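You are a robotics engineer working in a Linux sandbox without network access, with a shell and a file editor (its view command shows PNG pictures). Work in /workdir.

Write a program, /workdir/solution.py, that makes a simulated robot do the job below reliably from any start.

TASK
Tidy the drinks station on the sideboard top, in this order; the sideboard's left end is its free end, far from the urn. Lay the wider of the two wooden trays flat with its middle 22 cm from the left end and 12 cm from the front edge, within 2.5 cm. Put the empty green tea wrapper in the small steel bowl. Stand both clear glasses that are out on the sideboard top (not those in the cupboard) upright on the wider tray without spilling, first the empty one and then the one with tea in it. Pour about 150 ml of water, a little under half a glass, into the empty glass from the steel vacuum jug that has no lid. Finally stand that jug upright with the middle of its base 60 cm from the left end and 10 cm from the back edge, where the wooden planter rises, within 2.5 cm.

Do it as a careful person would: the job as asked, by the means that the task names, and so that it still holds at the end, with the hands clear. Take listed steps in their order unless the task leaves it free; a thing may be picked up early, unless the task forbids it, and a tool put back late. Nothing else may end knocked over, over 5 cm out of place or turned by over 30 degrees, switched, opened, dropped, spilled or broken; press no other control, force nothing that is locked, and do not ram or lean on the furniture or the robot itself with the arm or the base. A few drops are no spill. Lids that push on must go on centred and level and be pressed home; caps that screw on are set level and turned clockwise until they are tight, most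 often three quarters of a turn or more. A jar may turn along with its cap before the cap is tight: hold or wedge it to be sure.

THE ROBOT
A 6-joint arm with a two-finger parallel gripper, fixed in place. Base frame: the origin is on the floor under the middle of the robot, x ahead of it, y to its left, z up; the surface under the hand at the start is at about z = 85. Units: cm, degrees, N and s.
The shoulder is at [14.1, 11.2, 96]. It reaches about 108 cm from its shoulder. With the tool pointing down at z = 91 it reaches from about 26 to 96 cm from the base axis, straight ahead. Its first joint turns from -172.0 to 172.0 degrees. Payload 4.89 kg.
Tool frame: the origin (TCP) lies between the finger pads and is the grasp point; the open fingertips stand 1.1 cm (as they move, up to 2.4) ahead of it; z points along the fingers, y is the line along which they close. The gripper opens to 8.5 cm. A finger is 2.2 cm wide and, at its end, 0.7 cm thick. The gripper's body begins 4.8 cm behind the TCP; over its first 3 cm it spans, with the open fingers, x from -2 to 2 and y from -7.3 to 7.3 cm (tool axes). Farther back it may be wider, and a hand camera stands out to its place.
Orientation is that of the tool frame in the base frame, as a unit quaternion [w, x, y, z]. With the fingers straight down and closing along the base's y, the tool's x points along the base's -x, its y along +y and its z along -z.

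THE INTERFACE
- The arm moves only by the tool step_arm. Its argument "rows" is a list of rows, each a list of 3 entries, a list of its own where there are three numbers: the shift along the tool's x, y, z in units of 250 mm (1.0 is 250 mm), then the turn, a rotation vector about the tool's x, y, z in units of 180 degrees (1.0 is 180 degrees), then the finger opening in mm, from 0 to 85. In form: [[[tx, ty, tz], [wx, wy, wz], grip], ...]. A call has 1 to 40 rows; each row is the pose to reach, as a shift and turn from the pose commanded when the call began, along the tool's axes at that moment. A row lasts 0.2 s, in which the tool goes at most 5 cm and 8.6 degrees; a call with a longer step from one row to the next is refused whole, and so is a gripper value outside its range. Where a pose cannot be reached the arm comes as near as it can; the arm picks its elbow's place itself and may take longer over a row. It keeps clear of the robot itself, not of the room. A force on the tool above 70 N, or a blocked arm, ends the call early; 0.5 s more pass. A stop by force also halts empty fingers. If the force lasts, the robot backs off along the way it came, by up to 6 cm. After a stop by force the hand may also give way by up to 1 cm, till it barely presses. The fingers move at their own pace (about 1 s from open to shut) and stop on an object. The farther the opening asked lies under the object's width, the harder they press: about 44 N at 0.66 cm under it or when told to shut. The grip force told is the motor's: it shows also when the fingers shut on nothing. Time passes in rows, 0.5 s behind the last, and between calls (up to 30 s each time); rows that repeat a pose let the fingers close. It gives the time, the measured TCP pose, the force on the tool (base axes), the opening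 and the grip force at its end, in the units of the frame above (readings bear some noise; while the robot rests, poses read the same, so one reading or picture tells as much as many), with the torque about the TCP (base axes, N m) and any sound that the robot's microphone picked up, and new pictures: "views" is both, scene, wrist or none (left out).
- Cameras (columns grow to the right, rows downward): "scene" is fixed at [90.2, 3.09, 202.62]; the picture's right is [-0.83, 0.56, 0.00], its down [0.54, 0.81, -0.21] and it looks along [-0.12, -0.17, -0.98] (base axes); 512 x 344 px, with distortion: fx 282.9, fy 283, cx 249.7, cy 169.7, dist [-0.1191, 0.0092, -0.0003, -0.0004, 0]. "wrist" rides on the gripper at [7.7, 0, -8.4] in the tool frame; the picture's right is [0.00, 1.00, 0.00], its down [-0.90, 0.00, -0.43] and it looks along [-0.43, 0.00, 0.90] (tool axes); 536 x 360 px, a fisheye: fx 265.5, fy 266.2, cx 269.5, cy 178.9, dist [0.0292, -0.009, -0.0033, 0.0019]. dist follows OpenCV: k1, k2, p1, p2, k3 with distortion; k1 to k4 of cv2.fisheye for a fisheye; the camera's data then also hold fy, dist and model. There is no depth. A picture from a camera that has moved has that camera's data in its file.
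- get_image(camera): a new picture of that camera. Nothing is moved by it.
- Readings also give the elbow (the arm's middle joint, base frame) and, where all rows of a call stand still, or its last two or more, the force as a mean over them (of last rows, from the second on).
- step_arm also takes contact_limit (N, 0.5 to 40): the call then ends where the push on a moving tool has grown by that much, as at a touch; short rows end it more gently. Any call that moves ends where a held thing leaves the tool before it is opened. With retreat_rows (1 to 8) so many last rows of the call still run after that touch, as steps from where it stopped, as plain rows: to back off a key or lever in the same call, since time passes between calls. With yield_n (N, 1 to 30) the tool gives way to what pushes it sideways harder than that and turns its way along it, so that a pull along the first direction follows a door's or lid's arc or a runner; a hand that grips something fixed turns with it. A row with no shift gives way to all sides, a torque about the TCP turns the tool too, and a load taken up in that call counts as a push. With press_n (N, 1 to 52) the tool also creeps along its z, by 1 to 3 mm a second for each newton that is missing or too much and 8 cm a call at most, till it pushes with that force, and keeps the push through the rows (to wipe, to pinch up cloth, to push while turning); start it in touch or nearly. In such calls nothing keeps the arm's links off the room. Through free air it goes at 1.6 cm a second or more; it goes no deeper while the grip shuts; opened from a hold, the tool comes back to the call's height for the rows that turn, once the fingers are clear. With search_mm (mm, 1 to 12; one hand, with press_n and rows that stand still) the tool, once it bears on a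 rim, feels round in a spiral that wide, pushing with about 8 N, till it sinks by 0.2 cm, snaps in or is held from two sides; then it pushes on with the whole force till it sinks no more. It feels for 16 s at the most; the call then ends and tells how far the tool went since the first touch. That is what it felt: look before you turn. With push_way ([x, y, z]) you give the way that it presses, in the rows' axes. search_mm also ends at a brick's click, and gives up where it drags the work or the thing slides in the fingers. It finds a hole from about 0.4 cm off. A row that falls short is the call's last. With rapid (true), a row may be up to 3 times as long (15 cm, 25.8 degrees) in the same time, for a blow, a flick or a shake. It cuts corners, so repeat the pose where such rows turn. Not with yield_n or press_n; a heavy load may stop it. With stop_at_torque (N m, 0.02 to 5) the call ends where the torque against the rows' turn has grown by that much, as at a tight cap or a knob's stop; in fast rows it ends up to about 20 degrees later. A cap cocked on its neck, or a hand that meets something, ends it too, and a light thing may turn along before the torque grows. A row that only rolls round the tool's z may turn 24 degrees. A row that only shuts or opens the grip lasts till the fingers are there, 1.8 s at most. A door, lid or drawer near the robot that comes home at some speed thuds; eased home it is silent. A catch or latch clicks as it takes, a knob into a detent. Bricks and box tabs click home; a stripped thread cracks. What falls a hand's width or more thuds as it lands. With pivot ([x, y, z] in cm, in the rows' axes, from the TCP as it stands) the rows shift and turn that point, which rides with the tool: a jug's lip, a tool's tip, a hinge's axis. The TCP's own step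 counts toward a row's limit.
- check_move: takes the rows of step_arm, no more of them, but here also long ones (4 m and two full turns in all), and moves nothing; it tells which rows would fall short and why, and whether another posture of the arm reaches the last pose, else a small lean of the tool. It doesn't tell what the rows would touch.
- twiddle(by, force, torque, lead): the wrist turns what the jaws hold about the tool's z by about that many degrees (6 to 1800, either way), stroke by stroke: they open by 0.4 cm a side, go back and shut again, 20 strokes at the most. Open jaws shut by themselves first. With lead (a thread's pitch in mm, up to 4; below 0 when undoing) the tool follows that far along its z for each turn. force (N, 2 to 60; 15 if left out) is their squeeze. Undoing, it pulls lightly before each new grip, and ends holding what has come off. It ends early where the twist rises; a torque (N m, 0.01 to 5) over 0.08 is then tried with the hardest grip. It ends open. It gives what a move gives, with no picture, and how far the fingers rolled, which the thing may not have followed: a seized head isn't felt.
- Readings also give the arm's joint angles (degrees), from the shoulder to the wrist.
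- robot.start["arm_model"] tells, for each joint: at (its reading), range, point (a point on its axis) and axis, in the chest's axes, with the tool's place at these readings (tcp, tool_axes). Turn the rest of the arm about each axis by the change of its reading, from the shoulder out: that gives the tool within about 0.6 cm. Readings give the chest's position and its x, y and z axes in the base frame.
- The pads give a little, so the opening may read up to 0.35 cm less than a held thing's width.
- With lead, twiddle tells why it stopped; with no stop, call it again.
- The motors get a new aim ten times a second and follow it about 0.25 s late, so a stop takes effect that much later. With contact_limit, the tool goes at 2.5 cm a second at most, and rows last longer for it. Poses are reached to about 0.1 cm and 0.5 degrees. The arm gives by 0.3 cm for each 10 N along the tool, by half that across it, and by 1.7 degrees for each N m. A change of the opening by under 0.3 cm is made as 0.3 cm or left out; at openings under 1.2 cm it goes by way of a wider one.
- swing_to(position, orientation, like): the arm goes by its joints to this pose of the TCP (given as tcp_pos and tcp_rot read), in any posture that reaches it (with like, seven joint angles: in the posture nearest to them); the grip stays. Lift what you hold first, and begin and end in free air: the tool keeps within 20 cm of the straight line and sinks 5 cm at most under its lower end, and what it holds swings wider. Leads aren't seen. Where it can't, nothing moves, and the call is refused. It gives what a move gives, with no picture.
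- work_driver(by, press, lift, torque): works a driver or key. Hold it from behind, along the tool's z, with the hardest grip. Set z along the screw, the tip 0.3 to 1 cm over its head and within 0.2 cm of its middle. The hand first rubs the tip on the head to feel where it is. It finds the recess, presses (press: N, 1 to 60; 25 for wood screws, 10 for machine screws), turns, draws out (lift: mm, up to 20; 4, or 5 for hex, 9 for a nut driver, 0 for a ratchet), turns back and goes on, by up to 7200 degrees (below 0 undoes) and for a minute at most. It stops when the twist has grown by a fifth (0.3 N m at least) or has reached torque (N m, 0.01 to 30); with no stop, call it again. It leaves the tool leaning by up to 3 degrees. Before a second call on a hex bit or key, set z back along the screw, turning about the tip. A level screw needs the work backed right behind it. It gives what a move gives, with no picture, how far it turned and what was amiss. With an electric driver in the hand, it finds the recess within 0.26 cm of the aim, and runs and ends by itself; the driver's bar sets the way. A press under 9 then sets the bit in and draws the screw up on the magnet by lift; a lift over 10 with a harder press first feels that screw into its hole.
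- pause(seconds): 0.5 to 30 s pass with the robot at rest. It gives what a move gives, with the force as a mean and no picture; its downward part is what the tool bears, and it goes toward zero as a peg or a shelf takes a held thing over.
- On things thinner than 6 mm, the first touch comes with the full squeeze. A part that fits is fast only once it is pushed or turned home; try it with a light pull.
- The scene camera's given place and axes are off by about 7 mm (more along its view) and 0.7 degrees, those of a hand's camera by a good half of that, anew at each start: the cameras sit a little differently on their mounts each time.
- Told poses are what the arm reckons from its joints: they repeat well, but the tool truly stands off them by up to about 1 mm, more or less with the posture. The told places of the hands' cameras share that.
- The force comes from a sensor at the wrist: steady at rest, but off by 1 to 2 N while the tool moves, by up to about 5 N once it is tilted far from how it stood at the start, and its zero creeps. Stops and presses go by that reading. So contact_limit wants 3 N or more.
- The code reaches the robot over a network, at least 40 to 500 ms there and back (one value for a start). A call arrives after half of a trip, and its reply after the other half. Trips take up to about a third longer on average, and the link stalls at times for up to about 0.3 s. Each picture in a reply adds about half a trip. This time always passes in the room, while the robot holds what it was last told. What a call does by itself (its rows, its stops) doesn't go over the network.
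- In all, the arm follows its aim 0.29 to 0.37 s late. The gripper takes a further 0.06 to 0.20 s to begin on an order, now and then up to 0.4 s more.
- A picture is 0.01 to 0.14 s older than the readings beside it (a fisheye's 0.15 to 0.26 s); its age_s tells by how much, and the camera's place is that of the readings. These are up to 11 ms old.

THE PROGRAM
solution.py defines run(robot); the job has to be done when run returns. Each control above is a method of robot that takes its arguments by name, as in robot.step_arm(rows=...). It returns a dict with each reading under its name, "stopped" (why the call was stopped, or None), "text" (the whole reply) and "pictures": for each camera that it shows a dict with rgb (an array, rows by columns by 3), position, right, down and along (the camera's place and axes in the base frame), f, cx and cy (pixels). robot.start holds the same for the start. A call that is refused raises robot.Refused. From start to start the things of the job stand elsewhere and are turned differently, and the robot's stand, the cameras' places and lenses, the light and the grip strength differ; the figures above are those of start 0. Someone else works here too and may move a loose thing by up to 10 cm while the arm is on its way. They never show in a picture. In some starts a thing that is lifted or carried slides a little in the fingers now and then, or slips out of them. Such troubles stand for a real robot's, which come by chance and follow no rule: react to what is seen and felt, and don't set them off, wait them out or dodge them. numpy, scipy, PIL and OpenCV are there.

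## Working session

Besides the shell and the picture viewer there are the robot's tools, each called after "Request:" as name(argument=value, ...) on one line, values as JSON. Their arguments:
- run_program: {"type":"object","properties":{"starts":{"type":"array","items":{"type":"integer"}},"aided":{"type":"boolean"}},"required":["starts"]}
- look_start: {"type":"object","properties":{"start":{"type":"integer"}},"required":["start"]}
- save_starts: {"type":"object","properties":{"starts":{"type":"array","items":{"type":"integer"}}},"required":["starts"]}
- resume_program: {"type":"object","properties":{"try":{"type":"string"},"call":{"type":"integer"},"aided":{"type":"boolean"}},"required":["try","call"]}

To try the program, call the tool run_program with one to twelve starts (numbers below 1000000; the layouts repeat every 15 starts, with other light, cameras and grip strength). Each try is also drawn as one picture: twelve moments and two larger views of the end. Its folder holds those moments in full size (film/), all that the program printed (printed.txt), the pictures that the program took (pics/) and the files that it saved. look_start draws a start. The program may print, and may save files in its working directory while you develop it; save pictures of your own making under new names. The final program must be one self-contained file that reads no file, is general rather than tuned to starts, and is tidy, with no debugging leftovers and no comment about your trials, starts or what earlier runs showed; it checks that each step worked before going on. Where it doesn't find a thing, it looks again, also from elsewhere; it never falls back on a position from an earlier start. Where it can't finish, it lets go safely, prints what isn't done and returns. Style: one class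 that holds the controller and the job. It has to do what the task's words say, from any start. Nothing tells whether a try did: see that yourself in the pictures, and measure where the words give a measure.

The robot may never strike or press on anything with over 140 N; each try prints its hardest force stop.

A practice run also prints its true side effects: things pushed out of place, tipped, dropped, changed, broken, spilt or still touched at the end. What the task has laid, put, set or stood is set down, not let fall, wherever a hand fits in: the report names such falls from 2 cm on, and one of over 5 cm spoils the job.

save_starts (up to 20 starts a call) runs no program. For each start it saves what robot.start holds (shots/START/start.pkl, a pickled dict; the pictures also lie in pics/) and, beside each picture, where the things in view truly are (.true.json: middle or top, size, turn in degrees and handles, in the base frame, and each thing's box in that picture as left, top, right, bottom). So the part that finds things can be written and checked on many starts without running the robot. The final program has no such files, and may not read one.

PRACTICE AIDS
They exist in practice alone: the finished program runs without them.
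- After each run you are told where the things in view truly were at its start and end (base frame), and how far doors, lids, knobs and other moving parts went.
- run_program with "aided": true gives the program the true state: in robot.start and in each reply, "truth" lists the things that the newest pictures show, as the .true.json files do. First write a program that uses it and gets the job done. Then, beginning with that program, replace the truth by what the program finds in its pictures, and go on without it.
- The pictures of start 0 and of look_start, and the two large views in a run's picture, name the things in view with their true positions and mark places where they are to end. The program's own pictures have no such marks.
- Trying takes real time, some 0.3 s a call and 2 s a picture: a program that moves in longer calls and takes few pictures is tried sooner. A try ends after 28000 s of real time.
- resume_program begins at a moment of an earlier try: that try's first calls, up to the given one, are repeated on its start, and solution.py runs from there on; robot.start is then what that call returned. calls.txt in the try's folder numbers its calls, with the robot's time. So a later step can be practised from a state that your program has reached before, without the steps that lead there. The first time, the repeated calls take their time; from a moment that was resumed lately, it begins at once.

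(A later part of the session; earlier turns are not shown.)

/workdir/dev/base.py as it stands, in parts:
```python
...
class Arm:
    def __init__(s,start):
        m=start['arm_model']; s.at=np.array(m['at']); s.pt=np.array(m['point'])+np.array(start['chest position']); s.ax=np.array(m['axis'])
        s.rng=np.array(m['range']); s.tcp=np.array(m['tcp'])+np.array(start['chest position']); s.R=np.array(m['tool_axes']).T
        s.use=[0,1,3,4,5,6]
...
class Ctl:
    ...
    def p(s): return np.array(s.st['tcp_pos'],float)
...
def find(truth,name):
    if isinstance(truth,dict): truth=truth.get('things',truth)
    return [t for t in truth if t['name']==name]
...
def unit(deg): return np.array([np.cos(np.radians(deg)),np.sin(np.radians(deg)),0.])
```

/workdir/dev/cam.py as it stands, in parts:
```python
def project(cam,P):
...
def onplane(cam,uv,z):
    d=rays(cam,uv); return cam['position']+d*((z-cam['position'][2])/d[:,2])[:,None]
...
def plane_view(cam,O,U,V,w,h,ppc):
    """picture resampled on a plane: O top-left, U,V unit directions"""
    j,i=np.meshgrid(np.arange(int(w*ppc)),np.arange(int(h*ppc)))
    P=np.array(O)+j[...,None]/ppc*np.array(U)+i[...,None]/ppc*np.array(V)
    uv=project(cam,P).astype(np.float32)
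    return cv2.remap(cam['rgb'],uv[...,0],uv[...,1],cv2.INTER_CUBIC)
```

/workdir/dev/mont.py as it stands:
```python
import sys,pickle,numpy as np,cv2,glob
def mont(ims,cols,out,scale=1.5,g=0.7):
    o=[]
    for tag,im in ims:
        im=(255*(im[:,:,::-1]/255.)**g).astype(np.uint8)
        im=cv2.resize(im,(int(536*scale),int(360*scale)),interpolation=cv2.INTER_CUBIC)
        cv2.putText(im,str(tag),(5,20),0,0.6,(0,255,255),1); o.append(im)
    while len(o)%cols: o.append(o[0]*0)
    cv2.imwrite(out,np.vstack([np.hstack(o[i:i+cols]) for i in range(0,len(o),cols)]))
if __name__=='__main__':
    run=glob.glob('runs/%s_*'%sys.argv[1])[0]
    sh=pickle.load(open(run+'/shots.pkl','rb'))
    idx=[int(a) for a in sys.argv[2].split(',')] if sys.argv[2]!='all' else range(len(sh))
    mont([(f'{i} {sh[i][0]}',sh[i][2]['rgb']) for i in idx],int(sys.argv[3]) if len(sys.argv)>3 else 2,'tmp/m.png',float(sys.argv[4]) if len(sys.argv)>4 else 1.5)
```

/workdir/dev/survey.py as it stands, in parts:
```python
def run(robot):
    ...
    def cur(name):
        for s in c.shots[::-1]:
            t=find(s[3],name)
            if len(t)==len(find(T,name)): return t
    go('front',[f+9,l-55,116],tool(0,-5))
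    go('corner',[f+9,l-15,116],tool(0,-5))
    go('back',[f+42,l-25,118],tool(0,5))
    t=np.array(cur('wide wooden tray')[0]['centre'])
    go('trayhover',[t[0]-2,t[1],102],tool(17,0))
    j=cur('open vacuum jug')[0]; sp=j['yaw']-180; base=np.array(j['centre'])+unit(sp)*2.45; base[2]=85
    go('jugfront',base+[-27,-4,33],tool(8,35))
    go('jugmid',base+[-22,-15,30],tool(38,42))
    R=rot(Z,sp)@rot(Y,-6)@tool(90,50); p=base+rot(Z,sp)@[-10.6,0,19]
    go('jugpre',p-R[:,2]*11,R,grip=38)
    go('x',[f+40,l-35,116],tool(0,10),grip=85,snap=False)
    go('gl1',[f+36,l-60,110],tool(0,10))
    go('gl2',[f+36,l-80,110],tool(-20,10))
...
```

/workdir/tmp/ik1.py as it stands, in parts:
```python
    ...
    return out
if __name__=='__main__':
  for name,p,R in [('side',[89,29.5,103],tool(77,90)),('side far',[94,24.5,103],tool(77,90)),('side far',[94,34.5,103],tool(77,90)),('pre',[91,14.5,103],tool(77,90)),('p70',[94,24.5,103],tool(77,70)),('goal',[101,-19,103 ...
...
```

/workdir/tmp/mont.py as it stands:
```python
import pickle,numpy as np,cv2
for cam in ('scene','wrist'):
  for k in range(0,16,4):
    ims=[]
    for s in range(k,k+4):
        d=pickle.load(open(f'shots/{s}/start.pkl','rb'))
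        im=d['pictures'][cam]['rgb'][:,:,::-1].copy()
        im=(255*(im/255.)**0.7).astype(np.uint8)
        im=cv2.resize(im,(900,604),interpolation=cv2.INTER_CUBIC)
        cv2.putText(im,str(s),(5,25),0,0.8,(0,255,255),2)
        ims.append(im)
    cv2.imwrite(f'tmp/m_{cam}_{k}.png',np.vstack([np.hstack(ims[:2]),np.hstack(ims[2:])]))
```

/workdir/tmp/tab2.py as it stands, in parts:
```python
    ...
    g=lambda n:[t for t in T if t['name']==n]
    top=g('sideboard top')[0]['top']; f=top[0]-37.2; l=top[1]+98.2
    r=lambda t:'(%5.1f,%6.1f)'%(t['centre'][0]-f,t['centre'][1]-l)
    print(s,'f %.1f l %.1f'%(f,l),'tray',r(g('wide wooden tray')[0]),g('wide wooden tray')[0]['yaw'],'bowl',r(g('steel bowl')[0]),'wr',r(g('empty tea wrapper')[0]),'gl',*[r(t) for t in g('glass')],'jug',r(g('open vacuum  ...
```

View /workdir/tmp/m.png

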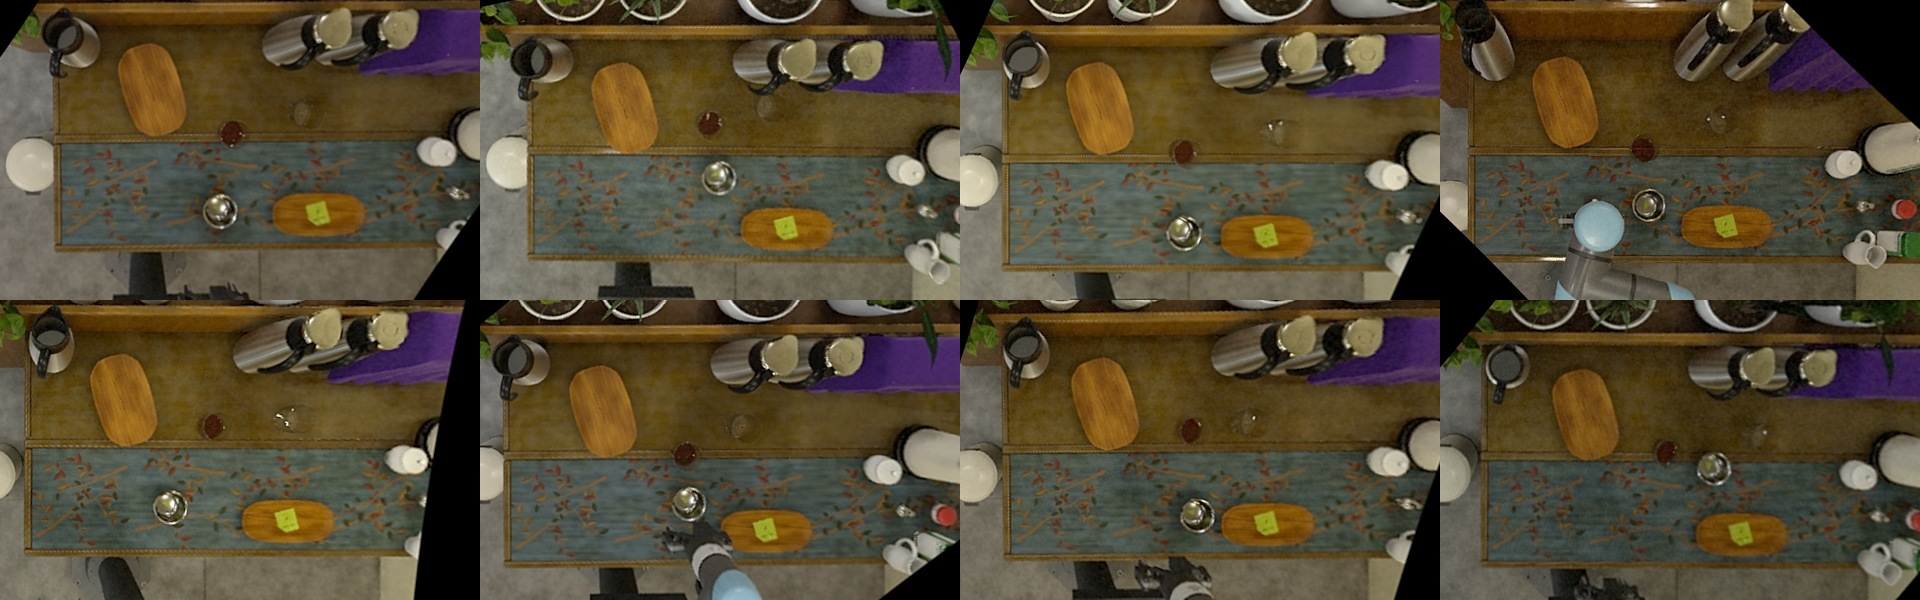

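```bash
cd /workdir; cat > dev/per.py <<'E'
import sys,pickle,time,glob,numpy as np,cv2
from scipy.optimize import least_squares, minimize
from scipy import ndimage
exec(open('/workdir/dev/base.py').read()); exec(open('/workdir/dev/cam.py').read())
def load(run):
    sh=pickle.load(open(f'/workdir/runs/{run}/shots.pkl','rb'))
    for s in sh:
        for k in('position','right','down','along'): s[2][k]=np.array(s[2][k],float)
    return sh
def fixcam(c,m):
    A=np.array([c['right'],c['down'],c['along']]).T
    B=A@Rot.from_rotvec(np.radians(m[3:])).as_matrix()
    return dict(c,position=c['position']+A@m[:3],right=B[:,0],down=B[:,1],along=B[:,2])
def ortho(c,x0,x1,y0,y1,z,ppc=4,vmax=215):
    xs=np.arange(x0,x1,1/ppc); ys=np.arange(y0,y1,1/ppc)
    P=np.stack([*np.meshgrid(xs,ys,indexing='ij'),np.full((len(xs),len(ys)),z)],-1)
    uv=project(c,P).astype(np.float32); h,w=c['rgb'].shape[:2]
    ok=(uv[...,0]>12)&(uv[...,0]<w-12)&(uv[...,1]>2)&(uv[...,1]<(vmax if c['model']=='fisheye' else h-2))
    return cv2.remap(c['rgb'].astype(np.float32),uv[...,0],uv[...,1],cv2.INTER_LINEAR),ok,P
def calibrate(cams,box,verbose=False):
    O=[ortho(c,*box,85) for c in cams]; G=[np.log(o[0][...,0]+8)-np.log(o[0][...,2]+8)+0.5*np.log(o[0].sum(2)+20) for o in O]
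    G=[cv2.GaussianBlur(g,(0,0),1)-cv2.GaussianBlur(g,(0,0),6) for g in G]
    pairs=[]; h=12; s=8
    for i in range(len(cams)):
        for j in range(i):
            ok=cv2.erode((O[i][1]&O[j][1]).astype(np.uint8),np.ones((2*(h+s)+1,)*2,np.uint8),borderValue=0)
            pts=cv2.goodFeaturesToTrack(G[i],40,0.05,10,mask=ok,blockSize=9)
            if pts is None: continue
            A=[];B=[]
            for u,v in pts[:,0].astype(int):
                m=cv2.matchTemplate(G[j][v-h-s:v+h+s+1,u-h-s:u+h+s+1],G[i][v-h:v+h+1,u-h:u+h+1],cv2.TM_CCOEFF_NORMED)
                a,b=np.unravel_index(m.argmax(),m.shape)
                if m.max()<0.8 or not(0<a<2*s and 0<b<2*s): continue
                sub=lambda t:0.5*(t[0]-t[2])/(t[0]-2*t[1]+t[2])
                d=np.array([a-s+sub(m[a-1:a+2,b]),b-s+sub(m[a,b-1:b+2]),0])/4
                A.append(O[i][2][v,u]); B.append(O[i][2][v,u]+d)
            if A: pairs.append((i,j,project(cams[i],A),project(cams[j],B)))
    def res(m):
        C=[fixcam(c,m) for c in cams]
        return np.r_[np.concatenate([(onplane(C[i],a,85)-onplane(C[j],b,85))[:,:2].ravel() for i,j,a,b in pairs])/0.07,m/0.4]
    m=least_squares(res,np.zeros(6),loss='soft_l1').x
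    r=least_squares(res,m,loss='cauchy'); m=r.x
    if verbose: print('n',sum(len(p[2]) for p in pairs),'med before %.3f after %.3f'%(np.median(abs(res(np.zeros(6))))*.07,np.median(abs(res(m)))*.07),m,'sd',np.sqrt(np.diag(np.linalg.inv(r.jac.T@r.jac))))
    return m
def fl(sh):
    top=find(sh[0][3],'sideboard top')[0]['top']; return top[0]-37.2,top[1]+98.2
def gam(im,g=0.7): return (255*(np.clip(im[:,:,::-1],0,255)/255.)**g).astype(np.uint8)
if __name__=='__main__':
    M={}
    for s in (0,2,3,4,5,6):
        sh=load(f'011_start{s}'); f,l=fl(sh); d={t[0]:t[2] for t in sh}; t=time.time()
        M[s]=calibrate([d[k] for k in('front','corner','back','gl1','gl2','trayhover','bowl','wrapper','g0hi','g1hi')],(f+2,f+36,l-110,l-2),True); print(time.time()-t)
    pickle.dump(M,open('tmp/M.pkl','wb'))
E
python dev/per.py; python - <<'E'
import pickle,numpy as np
for s in range(20):
    st=pickle.load(open(f'/workdir/shots/{s}/start.pkl','rb')); c=st['pictures']['wrist']; k=st['pictures']['scene']
    print(s,st['tcp_pos'],st['joint angles'],c['rgb'].shape,round(c['f']),round(c['cx']),round(c['cy']),c['model'],k['model'],np.round(k['position']))
E
```

```text
n 58 med before 0.226 after 0.030 [ 0.   -0.71 -0.   -0.07  0.37  0.41] sd [0.11 0.12 0.05 0.05 0.03 0.02]
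0.36922121047973633
n 37 med before 0.200 after 0.024 [-0.08  0.17 -0.15 -0.22  0.29  0.35] sd [0.1  0.07 0.03 0.1  0.03 0.02]
0.24300384521484375
n 44 med before 0.191 after 0.023 [-0.26 -0.1  -0.29 -0.14  0.03 -0.32] sd [0.11 0.09 0.04 0.06 0.03 0.02]
0.21068143844604492
n 61 med before 0.234 after 0.035 [ 0.33  0.31 -0.67 -0.17  0.1   0.32] sd [0.13 0.08 0.04 0.07 0.02 0.02]
0.2699148654937744
n 52 med before 0.103 after 0.029 [ 0.05 -0.09  0.28 -0.02 -0.29 -0.15] sd [0.15 0.24 0.11 0.07 0.03 0.02]
0.3989219665527344
n 56 med before 0.188 after 0.036 [ 0.2   0.35 -0.08 -0.64 -0.1   0.18] sd [0.08 0.05 0.03 0.11 0.03 0.02]
0.27248048782348633
0 [45.79, -12.23, 122.83] [-35.8, -11.7, 0.0, 87.9, 76.2, 90.1, -35.8] (360, 536, 3) 266 270 179 fisheye radial [ 90.   3. 203.]
1 [44.44, -34.11, 117.25] [-56.6, 0.8, 0.0, 84.8, 85.5, 90.1, -56.7] (360, 536, 3) 266 270 179 fisheye radial [114.  -4. 232.]
2 [34.13, 18.46, 119.71] [9.8, -24.0, 0.0, 100.6, 76.6, 90.0, 9.8] (360, 536, 3) 266 270 179 fisheye radial [ 99.   2. 200.]
3 [33.43, -34.27, 122.22] [-69.1, -8.7, 0.0, 86.3, 77.6, 90.0, -69.1] (360, 536, 3) 266 270 179 fisheye radial [ 87.  20. 196.]
4 [47.38, 2.65, 122.83] [-15.2, -11.9, 0.0, 88.0, 76.0, 90.0, -15.2] (360, 536, 3) 266 270 179 fisheye radial [ 50.   8. 206.]
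5 [41.35, 29.63, 122.43] [23.1, -5.6, 0.0, 83.3, 77.7, 90.0, 23.1] (360, 536, 3) 266 270 179 fisheye radial [ 82.  30. 199.]
6 [57.46, -11.19, 117.07] [-27.0, 2.6, 0.0, 83.2, 85.7, 90.0, -27.0] (360, 536, 3) 266 270 179 fisheye radial [ 93.  13. 202.]
7 [47.58, -4.64, 121.75] [-25.0, -11.7, 0.0, 89.4, 77.7, 90.0, -25.0] (360, 536, 3) 266 270 179 fisheye radial [ 84.  21. 200.]
8 [45.67, 2.47, 121.75] [-16.1, -14.7, 0.0, 91.6, 77.0, 90.0, -16.1] (360, 536, 3) 266 270 179 fisheye radial [ 99.  22. 229.]
9 [49.59, 10.36, 122.71] [-4.0, -7.4, 0.0, 84.4, 77.0, 90.0, -4.1] (360, 536, 3) 266 270 179 fisheye radial [ 80.  -8. 206.]
10 [47.63, 14.56, 125.71] [1.6, -7.3, 0.0, 79.9, 72.6, 90.0, 1.6] (360, 536, 3) 266 270 179 fisheye radial [ 85.  21. 199.]
11 [46.15, 6.51, 122.97] [-10.0, -13.0, 0.0, 88.6, 75.6, 90.0, -10.0] (360, 536, 3) 266 270 179 fisheye radial [ 82.  10. 201.]
12 [54.75, 18.01, 119.22] [5.4, 1.8, 0.0, 80.9, 82.7, 90.0, 5.4] (360, 536, 3) 266 270 179 fisheye radial [ 97.  11. 199.]
13 [51.7, 18.81, 123.01] [6.7, -0.9, 0.0, 78.1, 77.2, 90.0, 6.7] (360, 536, 3) 266 270 179 fisheye radial [ 78. -21. 205.]
14 [56.0, -1.86, 120.82] [-17.6, -0.6, 0.0, 81.0, 80.4, 90.1, -17.6] (360, 536, 3) 266 270 179 fisheye radial [ 97.  12. 199.]
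15 [46.09, 8.26, 118.05] [-7.4, -13.9, 0.0, 96.5, 82.6, 90.0, -7.4] (360, 536, 3) 266 270 179 fisheye radial [ 83.  34. 232.]
16 [23.21, -31.12, 126.92] [-83.2, -18.3, 0.0, 86.1, 67.8, 90.0, -83.2] (360, 536, 3) 266 270 179 fisheye radial [ 83.   8. 205.]
17 [37.14, 23.01, 117.23] [16.2, -17.3, 0.0, 100.2, 83.0, 90.0, 16.2] (360, 536, 3) 266 270 179 fisheye radial [ 87.   3. 204.]
18 [52.82, -18.74, 119.13] [-37.2, -0.3, 0.0, 83.2, 82.8, 90.0, -37.2] (360, 536, 3) 266 270 179 fisheye radial [101.   9. 232.]
19 [45.49, -13.54, 123.55] [-37.6, -11.4, 0.0, 86.5, 75.3, 90.0, -37.6] (360, 536, 3) 266 270 179 fisheye radial [ 90.   5. 204.]
```

```bash
cd /workdir; cat > tmp/j1.py <<'E'
exec(open('dev/per.py').read().split("if __name__")[0])
M=pickle.load(open('tmp/M.pkl','rb')); ims=[]
for s,tag in ((0,'jugpre'),(4,'jugpre'),(2,'jugmid')):
    sh=load(f'011_start{s}'); f,l=fl(sh); d={t[0]:fixcam(t[2],M[s]) for t in sh}
    j=find(sh[0][3],'open vacuum jug')[0]; sp=j['yaw']-180; base=np.array(j['centre'])+unit(sp)*2.45; base[2]=85
    ppc=26
    im=gam(plane_view(d[tag],base-unit(sp)*14+[0,0,32],unit(sp),[0,0,-1],24,34,ppc),0.55).copy()
    for r in range(-14,10,2):
        x=int((r+14)*ppc); cv2.line(im,(x,0),(x,im.shape[0]),(0,255,255) if r==0 else (200,120,0),1); cv2.putText(im,str(r),(x+2,12),0,0.45,(0,255,255))
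    for z in range(0,32,2):
        y=int((32-z)*ppc); cv2.line(im,(0,y),(im.shape[1],y),(200,120,0),1); cv2.putText(im,str(z),(2,y-2),0,0.45,(0,255,255))
    ims.append(im)
cv2.imwrite('tmp/m.png',np.hstack(ims))
E
python tmp/j1.py
```

```text
(no output)
```

View /workdir/tmp/m.png

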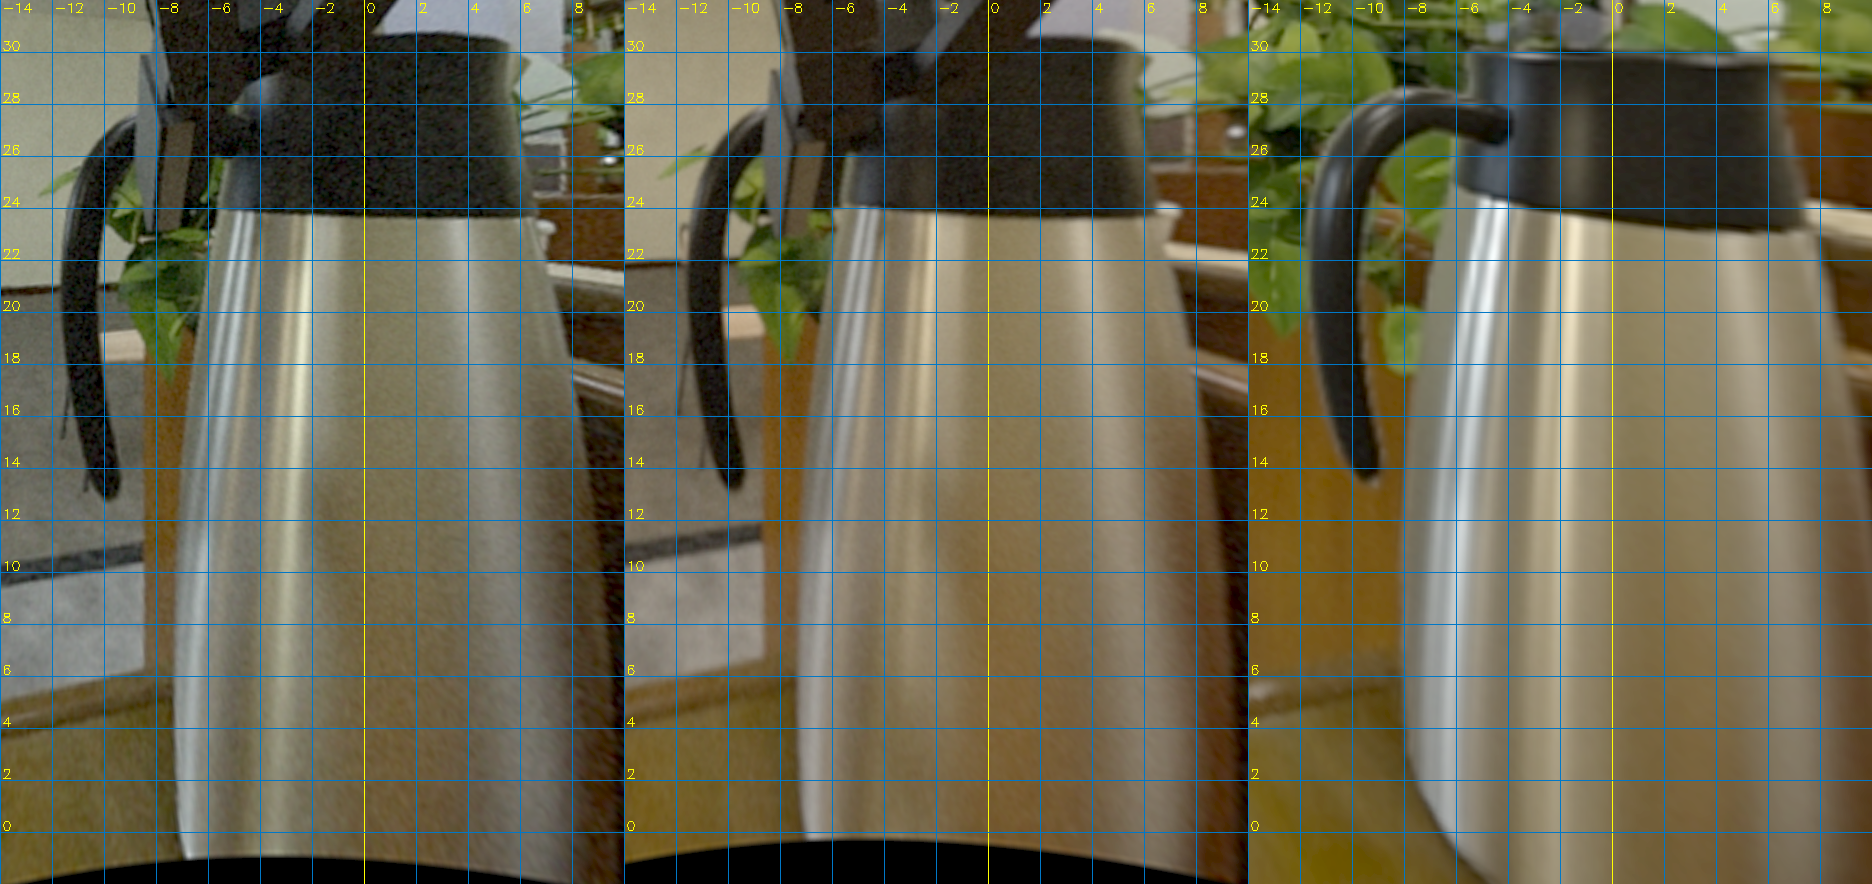

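```bash
cd /workdir; cat > tmp/j2.py <<'E'
exec(open('dev/per.py').read().split("if __name__")[0])
M=pickle.load(open('tmp/M.pkl','rb'))
zs=np.arange(-0.5,30.6,0.125); rs=np.arange(4,7.5,0.025); out=[]
for tag in('jugpre','jugmid','jugfront'):
  for side in(-1,1):
    acc=0
    for s in M:
        sh=load(f'011_start{s}'); c={t[0]:fixcam(t[2],M[s]) for t in sh}[tag]
        j=find(sh[0][3],'open vacuum jug')[0]; sp=j['yaw']-180; base=np.array(j['centre'])+unit(sp)*2.45; base[2]=85
        e=c['position']-base; D=np.hypot(*e[:2]); a0=np.arctan2(e[1],e[0])
        Zs,Rs=np.meshgrid(zs,rs,indexing='ij')
        slope=np.interp(Zs,[0,3,10,18,24,29],[.1,0,-.05,-.12,-.15,-.05])
        a=a0+side*np.arccos(np.clip((Rs+slope*(e[2]-Zs))/D,-1,1))
        P=base+np.stack([Rs*np.cos(a),Rs*np.sin(a),Zs],-1); uv=project(c,P).astype(np.float32)
        im=cv2.remap(np.log(c['rgb'].astype(np.float32)+10),uv[...,0],uv[...,1],cv2.INTER_CUBIC)
        g=np.linalg.norm(ndimage.gaussian_filter(im,(2,2,0),order=(0,1,0)),axis=2); acc=acc+g/len(M)
    print(tag,side,[(z,round(float(rs[acc[int((z+.5)*8)].argmax()]),2)) for z in(0.5,1,2,4,6,8,10,12,14,16,18,20,22,23,25,27,28,29)])
    out.append(np.clip(acc[::-1]*6000,0,255).astype(np.uint8))
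cv2.imwrite('tmp/m.png',cv2.resize(np.hstack(out),None,fx=2,fy=2))
# edge profiles
for s in (0,4,5):
    sh=load(f'011_start{s}'); f,l=fl(sh); d={t[0]:fixcam(t[2],M[s]) for t in sh}
    def prof(c,box,ax):
        im,ok,P=ortho(c,*box,85,4,330); p=np.median(im,axis=ax); return p
    p=prof(d['front'],(f-2,f+4,l-70,l-30),1); print('front',np.round((p[:,0]-p[:,2])/(p[:,0]+p[:,2]),1))
    p=prof(d['corner'],(f+3,f+25,l-4,l+2),0); print('left',np.round((p[:,0]-p[:,2])/(p[:,0]+p[:,2]),1))
    for t,b in(('jugfront',(l-40,l-22)),('gl1',(l-66,l-52))):
        p=prof(d[t],(f+72,f+77,*b),1); print('back',t,np.round(p[:,0]/p[:,1],1),np.round(p[:,0]).astype(int))
E
python tmp/j2.py
```

```text
jugpre -1 [(0.5, 6.9), (1, 7.0), (2, 7.05), (4, 7.1), (6, 7.05), (8, 7.03), (10, 6.98), (12, 6.95), (14, 6.83), (16, 6.6), (18, 6.35), (20, 6.08), (22, 4.23), (23, 5.68), (25, 5.35), (27, 7.4), (28, 6.65), (29, 7.15)]
jugpre 1 [(0.5, 4.0), (1, 4.03), (2, 4.1), (4, 5.38), (6, 6.63), (8, 6.6), (10, 6.55), (12, 6.48), (14, 6.33), (16, 6.13), (18, 5.93), (20, 5.63), (22, 5.35), (23, 5.2), (25, 5.6), (27, 5.65), (28, 4.53), (29, 5.53)]
jugmid -1 [(0.5, 6.73), (1, 6.78), (2, 6.93), (4, 7.05), (6, 7.08), (8, 7.03), (10, 6.93), (12, 6.83), (14, 6.75), (16, 4.28), (18, 4.15), (20, 6.1), (22, 4.58), (23, 4.3), (25, 5.08), (27, 7.13), (28, 4.2), (29, 7.35)]
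jugmid 1 [(0.5, 5.55), (1, 5.73), (2, 5.55), (4, 6.8), (6, 6.85), (8, 6.78), (10, 6.73), (12, 6.7), (14, 6.53), (16, 6.23), (18, 6.05), (20, 5.4), (22, 5.48), (23, 5.28), (25, 4.73), (27, 7.35), (28, 4.1), (29, 5.85)]
jugfront -1 [(0.5, 7.03), (1, 7.18), (2, 7.03), (4, 7.0), (6, 6.88), (8, 5.58), (10, 4.08), (12, 4.1), (14, 4.18), (16, 4.15), (18, 4.15), (20, 4.08), (22, 6.58), (23, 6.28), (25, 4.45), (27, 4.75), (28, 4.5), (29, 5.33)]
jugfront 1 [(0.5, 6.53), (1, 6.6), (2, 6.58), (4, 6.7), (6, 6.78), (8, 6.7), (10, 6.8), (12, 6.5), (14, 6.35), (16, 6.28), (18, 5.88), (20, 5.83), (22, 5.08), (23, 4.15), (25, 4.58), (27, 4.25), (28, 4.13), (29, 7.1)]
front [ 0.1  0.1  0.1  0.2  0.2  0.2  0.4  0.6  0.5  0.5  0.6  0.6  0.6  0.5  0.4  0.5  0.5  0.  -0.1 -0.1 -0.1 -0.1 -0.1 -0.1]
left [-0.1 -0.1 -0.1 -0.1 -0.1 -0.1 -0.1 -0.1 -0.1  0.1  0.6  0.5  0.4  0.5  0.5  0.5  0.4  0.3  0.4  0.1  0.   0.   0.   0. ]
back jugfront [1.6 1.5 1.6 1.6 1.6 1.7 1.9 1.9 2.  2.1 2.1 2.  2.  2.1 2.1 2.1 2.2 2.1 2.  2.1] [25 25 24 23 24 23 23 24 25 27 28 28 28 29 29 30 31 32 33 34]
back gl1 [1.4 1.5 1.5 1.5 1.5 1.5 1.5 1.6 1.7 1.8 1.9 1.9 1.9 2.  2.  1.9 1.9 1.9 2.  2. ] [28 28 27 27 27 27 27 26 27 27 28 29 29 31 32 32 33 34 36 37]
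front [0.2 0.2 0.2 0.2 0.2 0.3 0.3 0.4 0.6 0.6 0.5 0.7 0.7 0.7 0.6 0.5 0.5 0.5 0.2 0.1 0.  0.1 0.  0. ]
left [0.1 0.1 0.1 0.1 0.  0.  0.  0.  0.1 0.3 0.6 0.6 0.5 0.5 0.6 0.6 0.5 0.4 0.4 0.2 0.2 0.1 0.1 0.1]
back jugfront [1.8 1.8 1.8 1.9 1.8 1.8 1.8 1.9 2.  2.1 2.3 2.3 2.4 2.4 2.4 2.4 2.4 2.4 2.4 2.3] [39 37 37 36 35 35 34 34 34 34 34 35 36 37 38 39 40 42 44 45]
back gl1 [1.6 1.6 1.7 1.7 1.6 1.6 1.6 1.7 1.7 1.8 1.9 2.1 2.2 2.2 2.2 2.2 2.2 2.2 2.2 2.2] [50 48 47 46 47 46 46 46 45 44 43 43 44 45 45 47 48 49 50 52]
front [0.2 0.2 0.2 0.2 0.2 0.3 0.3 0.4 0.6 0.5 0.5 0.6 0.7 0.6 0.5 0.4 0.5 0.4 0.1 0.  0.  0.  0.  0. ]
left [0.1 0.  0.  0.  0.  0.  0.  0.1 0.4 0.6 0.6 0.5 0.6 0.6 0.6 0.5 0.4 0.3 0.2 0.1 0.1 0.1 0.1 0.1]
back jugfront [1.6 1.6 1.6 1.6 1.6 1.6 1.6 1.7 1.7 1.8 1.9 2.  2.  2.1 2.1 2.1 2.1 2.1 2.1 2.1] [50 49 48 46 45 44 43 43 42 43 43 44 45 46 47 48 49 51 52 54]
back gl1 [1.5 1.5 1.5 1.6 1.6 1.6 1.6 1.6 1.7 1.7 1.8 1.9 1.9 2.  2.  2.  2.  2.  2.  2. ] [52 50 48 47 46 45 45 44 45 45 46 48 49 51 52 53 53 54 54 55]
```

```bash
cd /workdir; cat > tmp/r1.py <<'E'
exec(open('dev/per.py').read().split("if __name__")[0])
M=pickle.load(open('tmp/M.pkl','rb'))
def ring(c,box,z,r,ppc=6,sig=0.17,K=40):
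    im,ok,P=ortho(c,box[0]-r-1,box[1]+r+1,box[2]-r-1,box[3]+r+1,z,ppc)
    g=np.log(im@np.array([.3,.4,.3],np.float32)+10); s=sig*ppc
    xx,yy,xy=(ndimage.gaussian_filter(g,s,order=o) for o in((2,0),(0,2),(1,1)))
    e=np.sqrt(cv2.GaussianBlur(np.minimum(xx*xx+yy*yy+2*xy*xy,1),(0,0),1.0*ppc)); e=e+np.median(e[ok]) if ok.any() else e+1
    tot=0;n=0
    for a in np.arange(K)*2*np.pi/K:
        u,v=np.cos(a),np.sin(a)
        m=np.tanh(-2*(u*u*xx+2*u*v*xy+v*v*yy)/e)*ok
        T=np.array([[1,0,v*r*ppc],[0,1,u*r*ppc]]); sh=lambda m:cv2.warpAffine(m,T,m.shape[::-1],flags=cv2.INTER_LINEAR|cv2.WARP_INVERSE_MAP)
        tot=tot+sh(m.astype(np.float32)); n=n+sh(ok.astype(np.float32))
    k=int((r+1)*ppc); cut=np.s_[k:-k,k:-k]
    return tot[cut]/K,n[cut]/K,P[cut]
if __name__=='__main__':
  for R,Zr in((4.5,8.5),(4.5,8.6),(4.6,8.5),(4.4,8.5),(4.5,8.3)):
    print(R,Zr); A=[]
    for s in M:
        sh=load(f'011_start{s}'); f,l=fl(sh); d={t[0]:fixcam(t[2],M[s]) for t in sh}
        G=sorted(find(sh[0][3],'glass'),key=lambda g:g['centre'][1]); o=[]
        for k,g in enumerate(G):
            b=np.array(g['centre'])
            for tag in('gl1','gl2',f'g{k}hi'):
                S,n,P=ring(d[tag],(b[0]-5,b[0]+5,b[1]-5,b[1]+5),85+Zr,R); i=np.unravel_index(S.argmax(),S.shape)
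                o.append('%.2f(%4.1f,%4.1f)'%(S[i],*(P[i]-b)[:2])); A.append(S[i])
        if (R,Zr)==(4.5,8.5): print(s,*o)
    print(np.mean(A))
E
python tmp/r1.py
```

```text
4.5 8.5
0 0.74(-0.3, 0.3) 0.67(-0.3, 0.3) 0.69(-0.3, 0.3) 0.52(-0.3, 0.3) 0.58(-0.3, 0.3) 0.81(-0.3, 0.3)
2 0.20( 0.2,-0.2) 0.31( 0.2,-0.2) 0.59( 0.3,-0.2) 0.56( 0.2,-0.0) 0.61( 0.2,-0.0) 0.74( 0.3,-0.0)
3 0.76( 0.0,-0.0) 0.45( 0.2,-0.0) 0.59( 0.2,-0.0) 0.69(-0.0,-0.0) 0.62(-0.0, 0.2) 0.89( 0.2,-0.0)
4 0.83(-0.2, 0.2) 0.53( 0.0, 0.2) 0.70( 0.0, 0.3) 0.47(-0.2, 0.2) 0.74(-0.0, 0.3) 0.96(-0.0, 0.3)
5 0.88(-0.2,-0.2) 0.56(-0.2,-0.0) 0.77(-0.2,-0.0) 0.93(-0.2,-0.2) 0.59(-0.2, 0.0) 0.95(-0.2, 0.0)
6 0.69( 0.0,-0.2) 0.77( 0.0,-0.3) 0.68( 0.0,-0.3) 0.55( 0.2,-0.3) 0.75(-0.0,-0.3) 0.91(-0.0,-0.3)
0.6745665
4.5 8.6
0.6846973
4.6 8.5
0.6068797
4.4 8.5
0.473163
4.5 8.3
0.61510617
```

```bash
cd /workdir; cat > tmp/r2.py <<'E'
exec(open('tmp/r1.py').read().rsplit("if __name__",1)[0])
def peaks(S,P,n=4):
    S=S.copy(); o=[]
    for _ in range(n):
        i=np.unravel_index(S.argmax(),S.shape); o.append((S[i],P[i])); S[np.linalg.norm(P-P[i],axis=2)<3]=-9
    return o
for s in M:
    sh=load(f'011_start{s}'); f,l=fl(sh); d={t[0]:fixcam(t[2],M[s]) for t in sh}
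    T=[t for t in sh[0][3] if t['name'] in('glass','steel bowl')]
    nm=lambda p:next((t['name'][0] for t in T if np.hypot(*(np.array(t['centre'])-p)[:2])<1),'(%d,%d)'%(p[0]-f,p[1]-l))
    for R,Zr in((4.53,8.6),(5.1,5.2)):
        t=time.time(); tot=n=0
        for tag in('front','back','gl1','gl2'):
            S,k,P=ring(d[tag],(f+5,f+66,l-110,l-5),85+Zr,R,5); tot=tot+S; n=n+k
        print(s,R,['%.2f %s'%(v,nm(p)) for v,p in peaks(tot/(n+0.5),P,5)],round(time.time()-t,1))
for R in(4.9,5.0,5.1,5.2):
  for Zr in(5.0,5.2):
    A=[]
    for s in M:
        sh=load(f'011_start{s}'); d={t[0]:fixcam(t[2],M[s]) for t in sh}; b=np.array(find(sh[0][3],'steel bowl')[0]['centre'])
        for tag in('front','bowl'):
            S,n,P=ring(d[tag],(b[0]-2,b[0]+2,b[1]-2,b[1]+2),85+Zr,R); A.append(S.max())
    print(R,Zr,np.round(A,2))
E
python tmp/r2.py
```

```text
0 4.53 ['0.59 g', '0.56 (13,-52)', '0.52 g', '0.29 (59,-11)', '0.21 (13,-30)'] 0.5
0 5.1 ['0.46 s', '0.35 (47,-82)', '0.31 (62,-10)', '0.22 (9,-86)', '0.21 (20,-60)'] 0.5
2 4.53 ['0.58 g', '0.51 g', '0.31 (30,-58)', '0.29 (60,-11)', '0.23 (9,-83)'] 0.5
2 5.1 ['0.57 s', '0.31 (63,-10)', '0.24 (11,-74)', '0.24 (62,-15)', '0.23 (11,-24)'] 0.5
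3 4.53 ['0.61 g', '0.61 (13,-57)', '0.53 g', '0.32 (60,-11)', '0.25 (10,-72)'] 0.5
3 5.1 ['0.54 s', '0.42 (48,-92)', '0.30 (63,-10)', '0.29 (11,-74)', '0.24 (11,-24)'] 0.5
4 4.53 ['0.58 g', '0.50 g', '0.44 (17,-58)', '0.32 (60,-11)', '0.24 (10,-72)'] 0.5
4 5.1 ['0.44 s', '0.33 (48,-84)', '0.33 (62,-10)', '0.26 (11,-74)', '0.24 (63,-14)'] 0.5
5 4.53 ['0.67 g', '0.59 g', '0.45 (15,-47)', '0.30 (59,-12)', '0.26 (59,-16)'] 0.5
5 5.1 ['0.44 (48,-89)', '0.38 s', '0.32 (62,-10)', '0.29 (45,-59)', '0.27 (62,-15)'] 0.4
6 4.53 ['0.55 g', '0.38 g', '0.30 (23,-55)', '0.29 (60,-12)', '0.23 (19,-65)'] 0.4
6 5.1 ['0.31 (63,-10)', '0.30 s', '0.26 (49,-76)', '0.24 (39,-56)', '0.23 (41,-7)'] 0.4
4.9 5.0 [0.88 0.83 0.   0.82 0.93 0.89 0.55 0.92 0.63 0.91 0.3  0.87]
4.9 5.2 [0.94 0.85 0.   0.88 0.94 0.92 0.55 0.89 0.65 0.88 0.3  0.88]
5.0 5.0 [0.89 0.79 0.   0.89 0.93 0.83 0.52 0.82 0.61 0.82 0.28 0.77]
5.0 5.2 [0.84 0.76 0.   0.86 0.89 0.74 0.52 0.77 0.6  0.72 0.27 0.68]
5.1 5.0 [0.75 0.72 0.   0.76 0.85 0.68 0.48 0.68 0.52 0.66 0.23 0.53]
5.1 5.2 [0.69 0.6  0.   0.62 0.78 0.6  0.5  0.56 0.47 0.53 0.24 0.41]
5.2 5.0 [0.43 0.4  0.   0.46 0.59 0.42 0.38 0.36 0.4  0.36 0.22 0.25]
5.2 5.2 [0.34 0.28 0.   0.28 0.45 0.27 0.35 0.23 0.36 0.24 0.22 0.21]
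```

```bash
cd /workdir; python - <<'E'
import pickle
sh=pickle.load(open('runs/009_start1/shots.pkl','rb'))
print([(i,s[0]) for i,s in enumerate(sh) if s[1]=='wrist'])
idx=[i for i,s in enumerate(sh) if s[1]=='wrist']
for s in sh:
    j=[t for t in s[3] if t['name']=='open vacuum jug']
    if s[1]=='wrist' and j: print(s[0],{k:v for k,v in j[0].items() if k not in('name','size')})
import subprocess
subprocess.run(['python','dev/mont.py','009',','.join(map(str,idx[2:10])),'4','0.9'])
E
```

```text
[(1, 'pre'), (2, 'at'), (3, 'shut'), (5, 'lift'), (12, 't48'), (16, 't54'), (20, 't60'), (24, 't66'), (28, 't72'), (32, 't78'), (36, 't84'), (40, 't90'), (44, 't96'), (46, 'end')]
pre {'centre': [97.0, 27.7, 99.9], 'yaw': 167.0, 'tilt': 0, 'foot_top_z': [85.0, 114.8], 'handles': [[89.0, 29.5, 106.0]]}
at {'centre': [97.0, 27.7, 99.9], 'yaw': 167.0, 'tilt': 0, 'foot_top_z': [85.0, 114.8], 'handles': [[89.0, 29.5, 106.0]]}
shut {'centre': [97.0, 27.7, 99.9], 'yaw': 167.0, 'tilt': 0, 'foot_top_z': [85.0, 114.8], 'handles': [[89.0, 29.5, 106.0]]}
lift {'centre': [96.2, 26.6, 104.3], 'yaw': 160.0, 'tilt': 5, 'foot_top_z': [88.5, 120.1], 'handles': [[88.9, 29.5, 110.9]]}
t48 {'centre': [46.6, 39.3, 104.5], 'yaw': 77.0, 'tilt': 46, 'foot_top_z': [87.3, 121.8], 'handles': [[47.5, 40.5, 114.7]]}
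t54 {'centre': [46.6, 39.2, 103.8], 'yaw': 76.0, 'tilt': 52, 'foot_top_z': [87.0, 120.5], 'handles': [[47.3, 39.3, 114.0]]}
t60 {'centre': [46.6, 39.2, 102.9], 'yaw': 75.0, 'tilt': 58, 'foot_top_z': [86.8, 119.0], 'handles': [[47.3, 38.3, 113.1]]}
t66 {'centre': [46.6, 39.1, 102.0], 'yaw': 73.0, 'tilt': 64, 'foot_top_z': [86.7, 117.2], 'handles': [[47.2, 37.2, 112.0]]}
t72 {'centre': [46.8, 38.7, 101.2], 'yaw': 80.0, 'tilt': 69, 'foot_top_z': [87.1, 115.3], 'handles': [[47.0, 36.0, 111.0]]}
t78 {'centre': [46.9, 38.0, 102.9], 'yaw': 85.0, 'tilt': 73, 'foot_top_z': [89.8, 116.1], 'handles': [[46.9, 34.6, 112.6]]}
t84 {'centre': [47.0, 37.2, 104.3], 'yaw': 91.0, 'tilt': 77, 'foot_top_z': [92.0, 116.5], 'handles': [[46.8, 33.1, 113.7]]}
t90 {'centre': [47.0, 36.2, 105.7], 'yaw': 98.0, 'tilt': 82, 'foot_top_z': [94.4, 117.1], 'handles': [[46.6, 31.3, 114.7]]}
t96 {'centre': [47.0, 35.2, 107.1], 'yaw': 126.0, 'tilt': 87, 'foot_top_z': [96.8, 117.3], 'handles': [[46.4, 29.6, 115.6]]}
end {'centre': [47.0, 34.8, 107.5], 'yaw': 153.0, 'tilt': 88, 'foot_top_z': [97.6, 117.3], 'handles': [[46.4, 29.0, 115.9]]}
```

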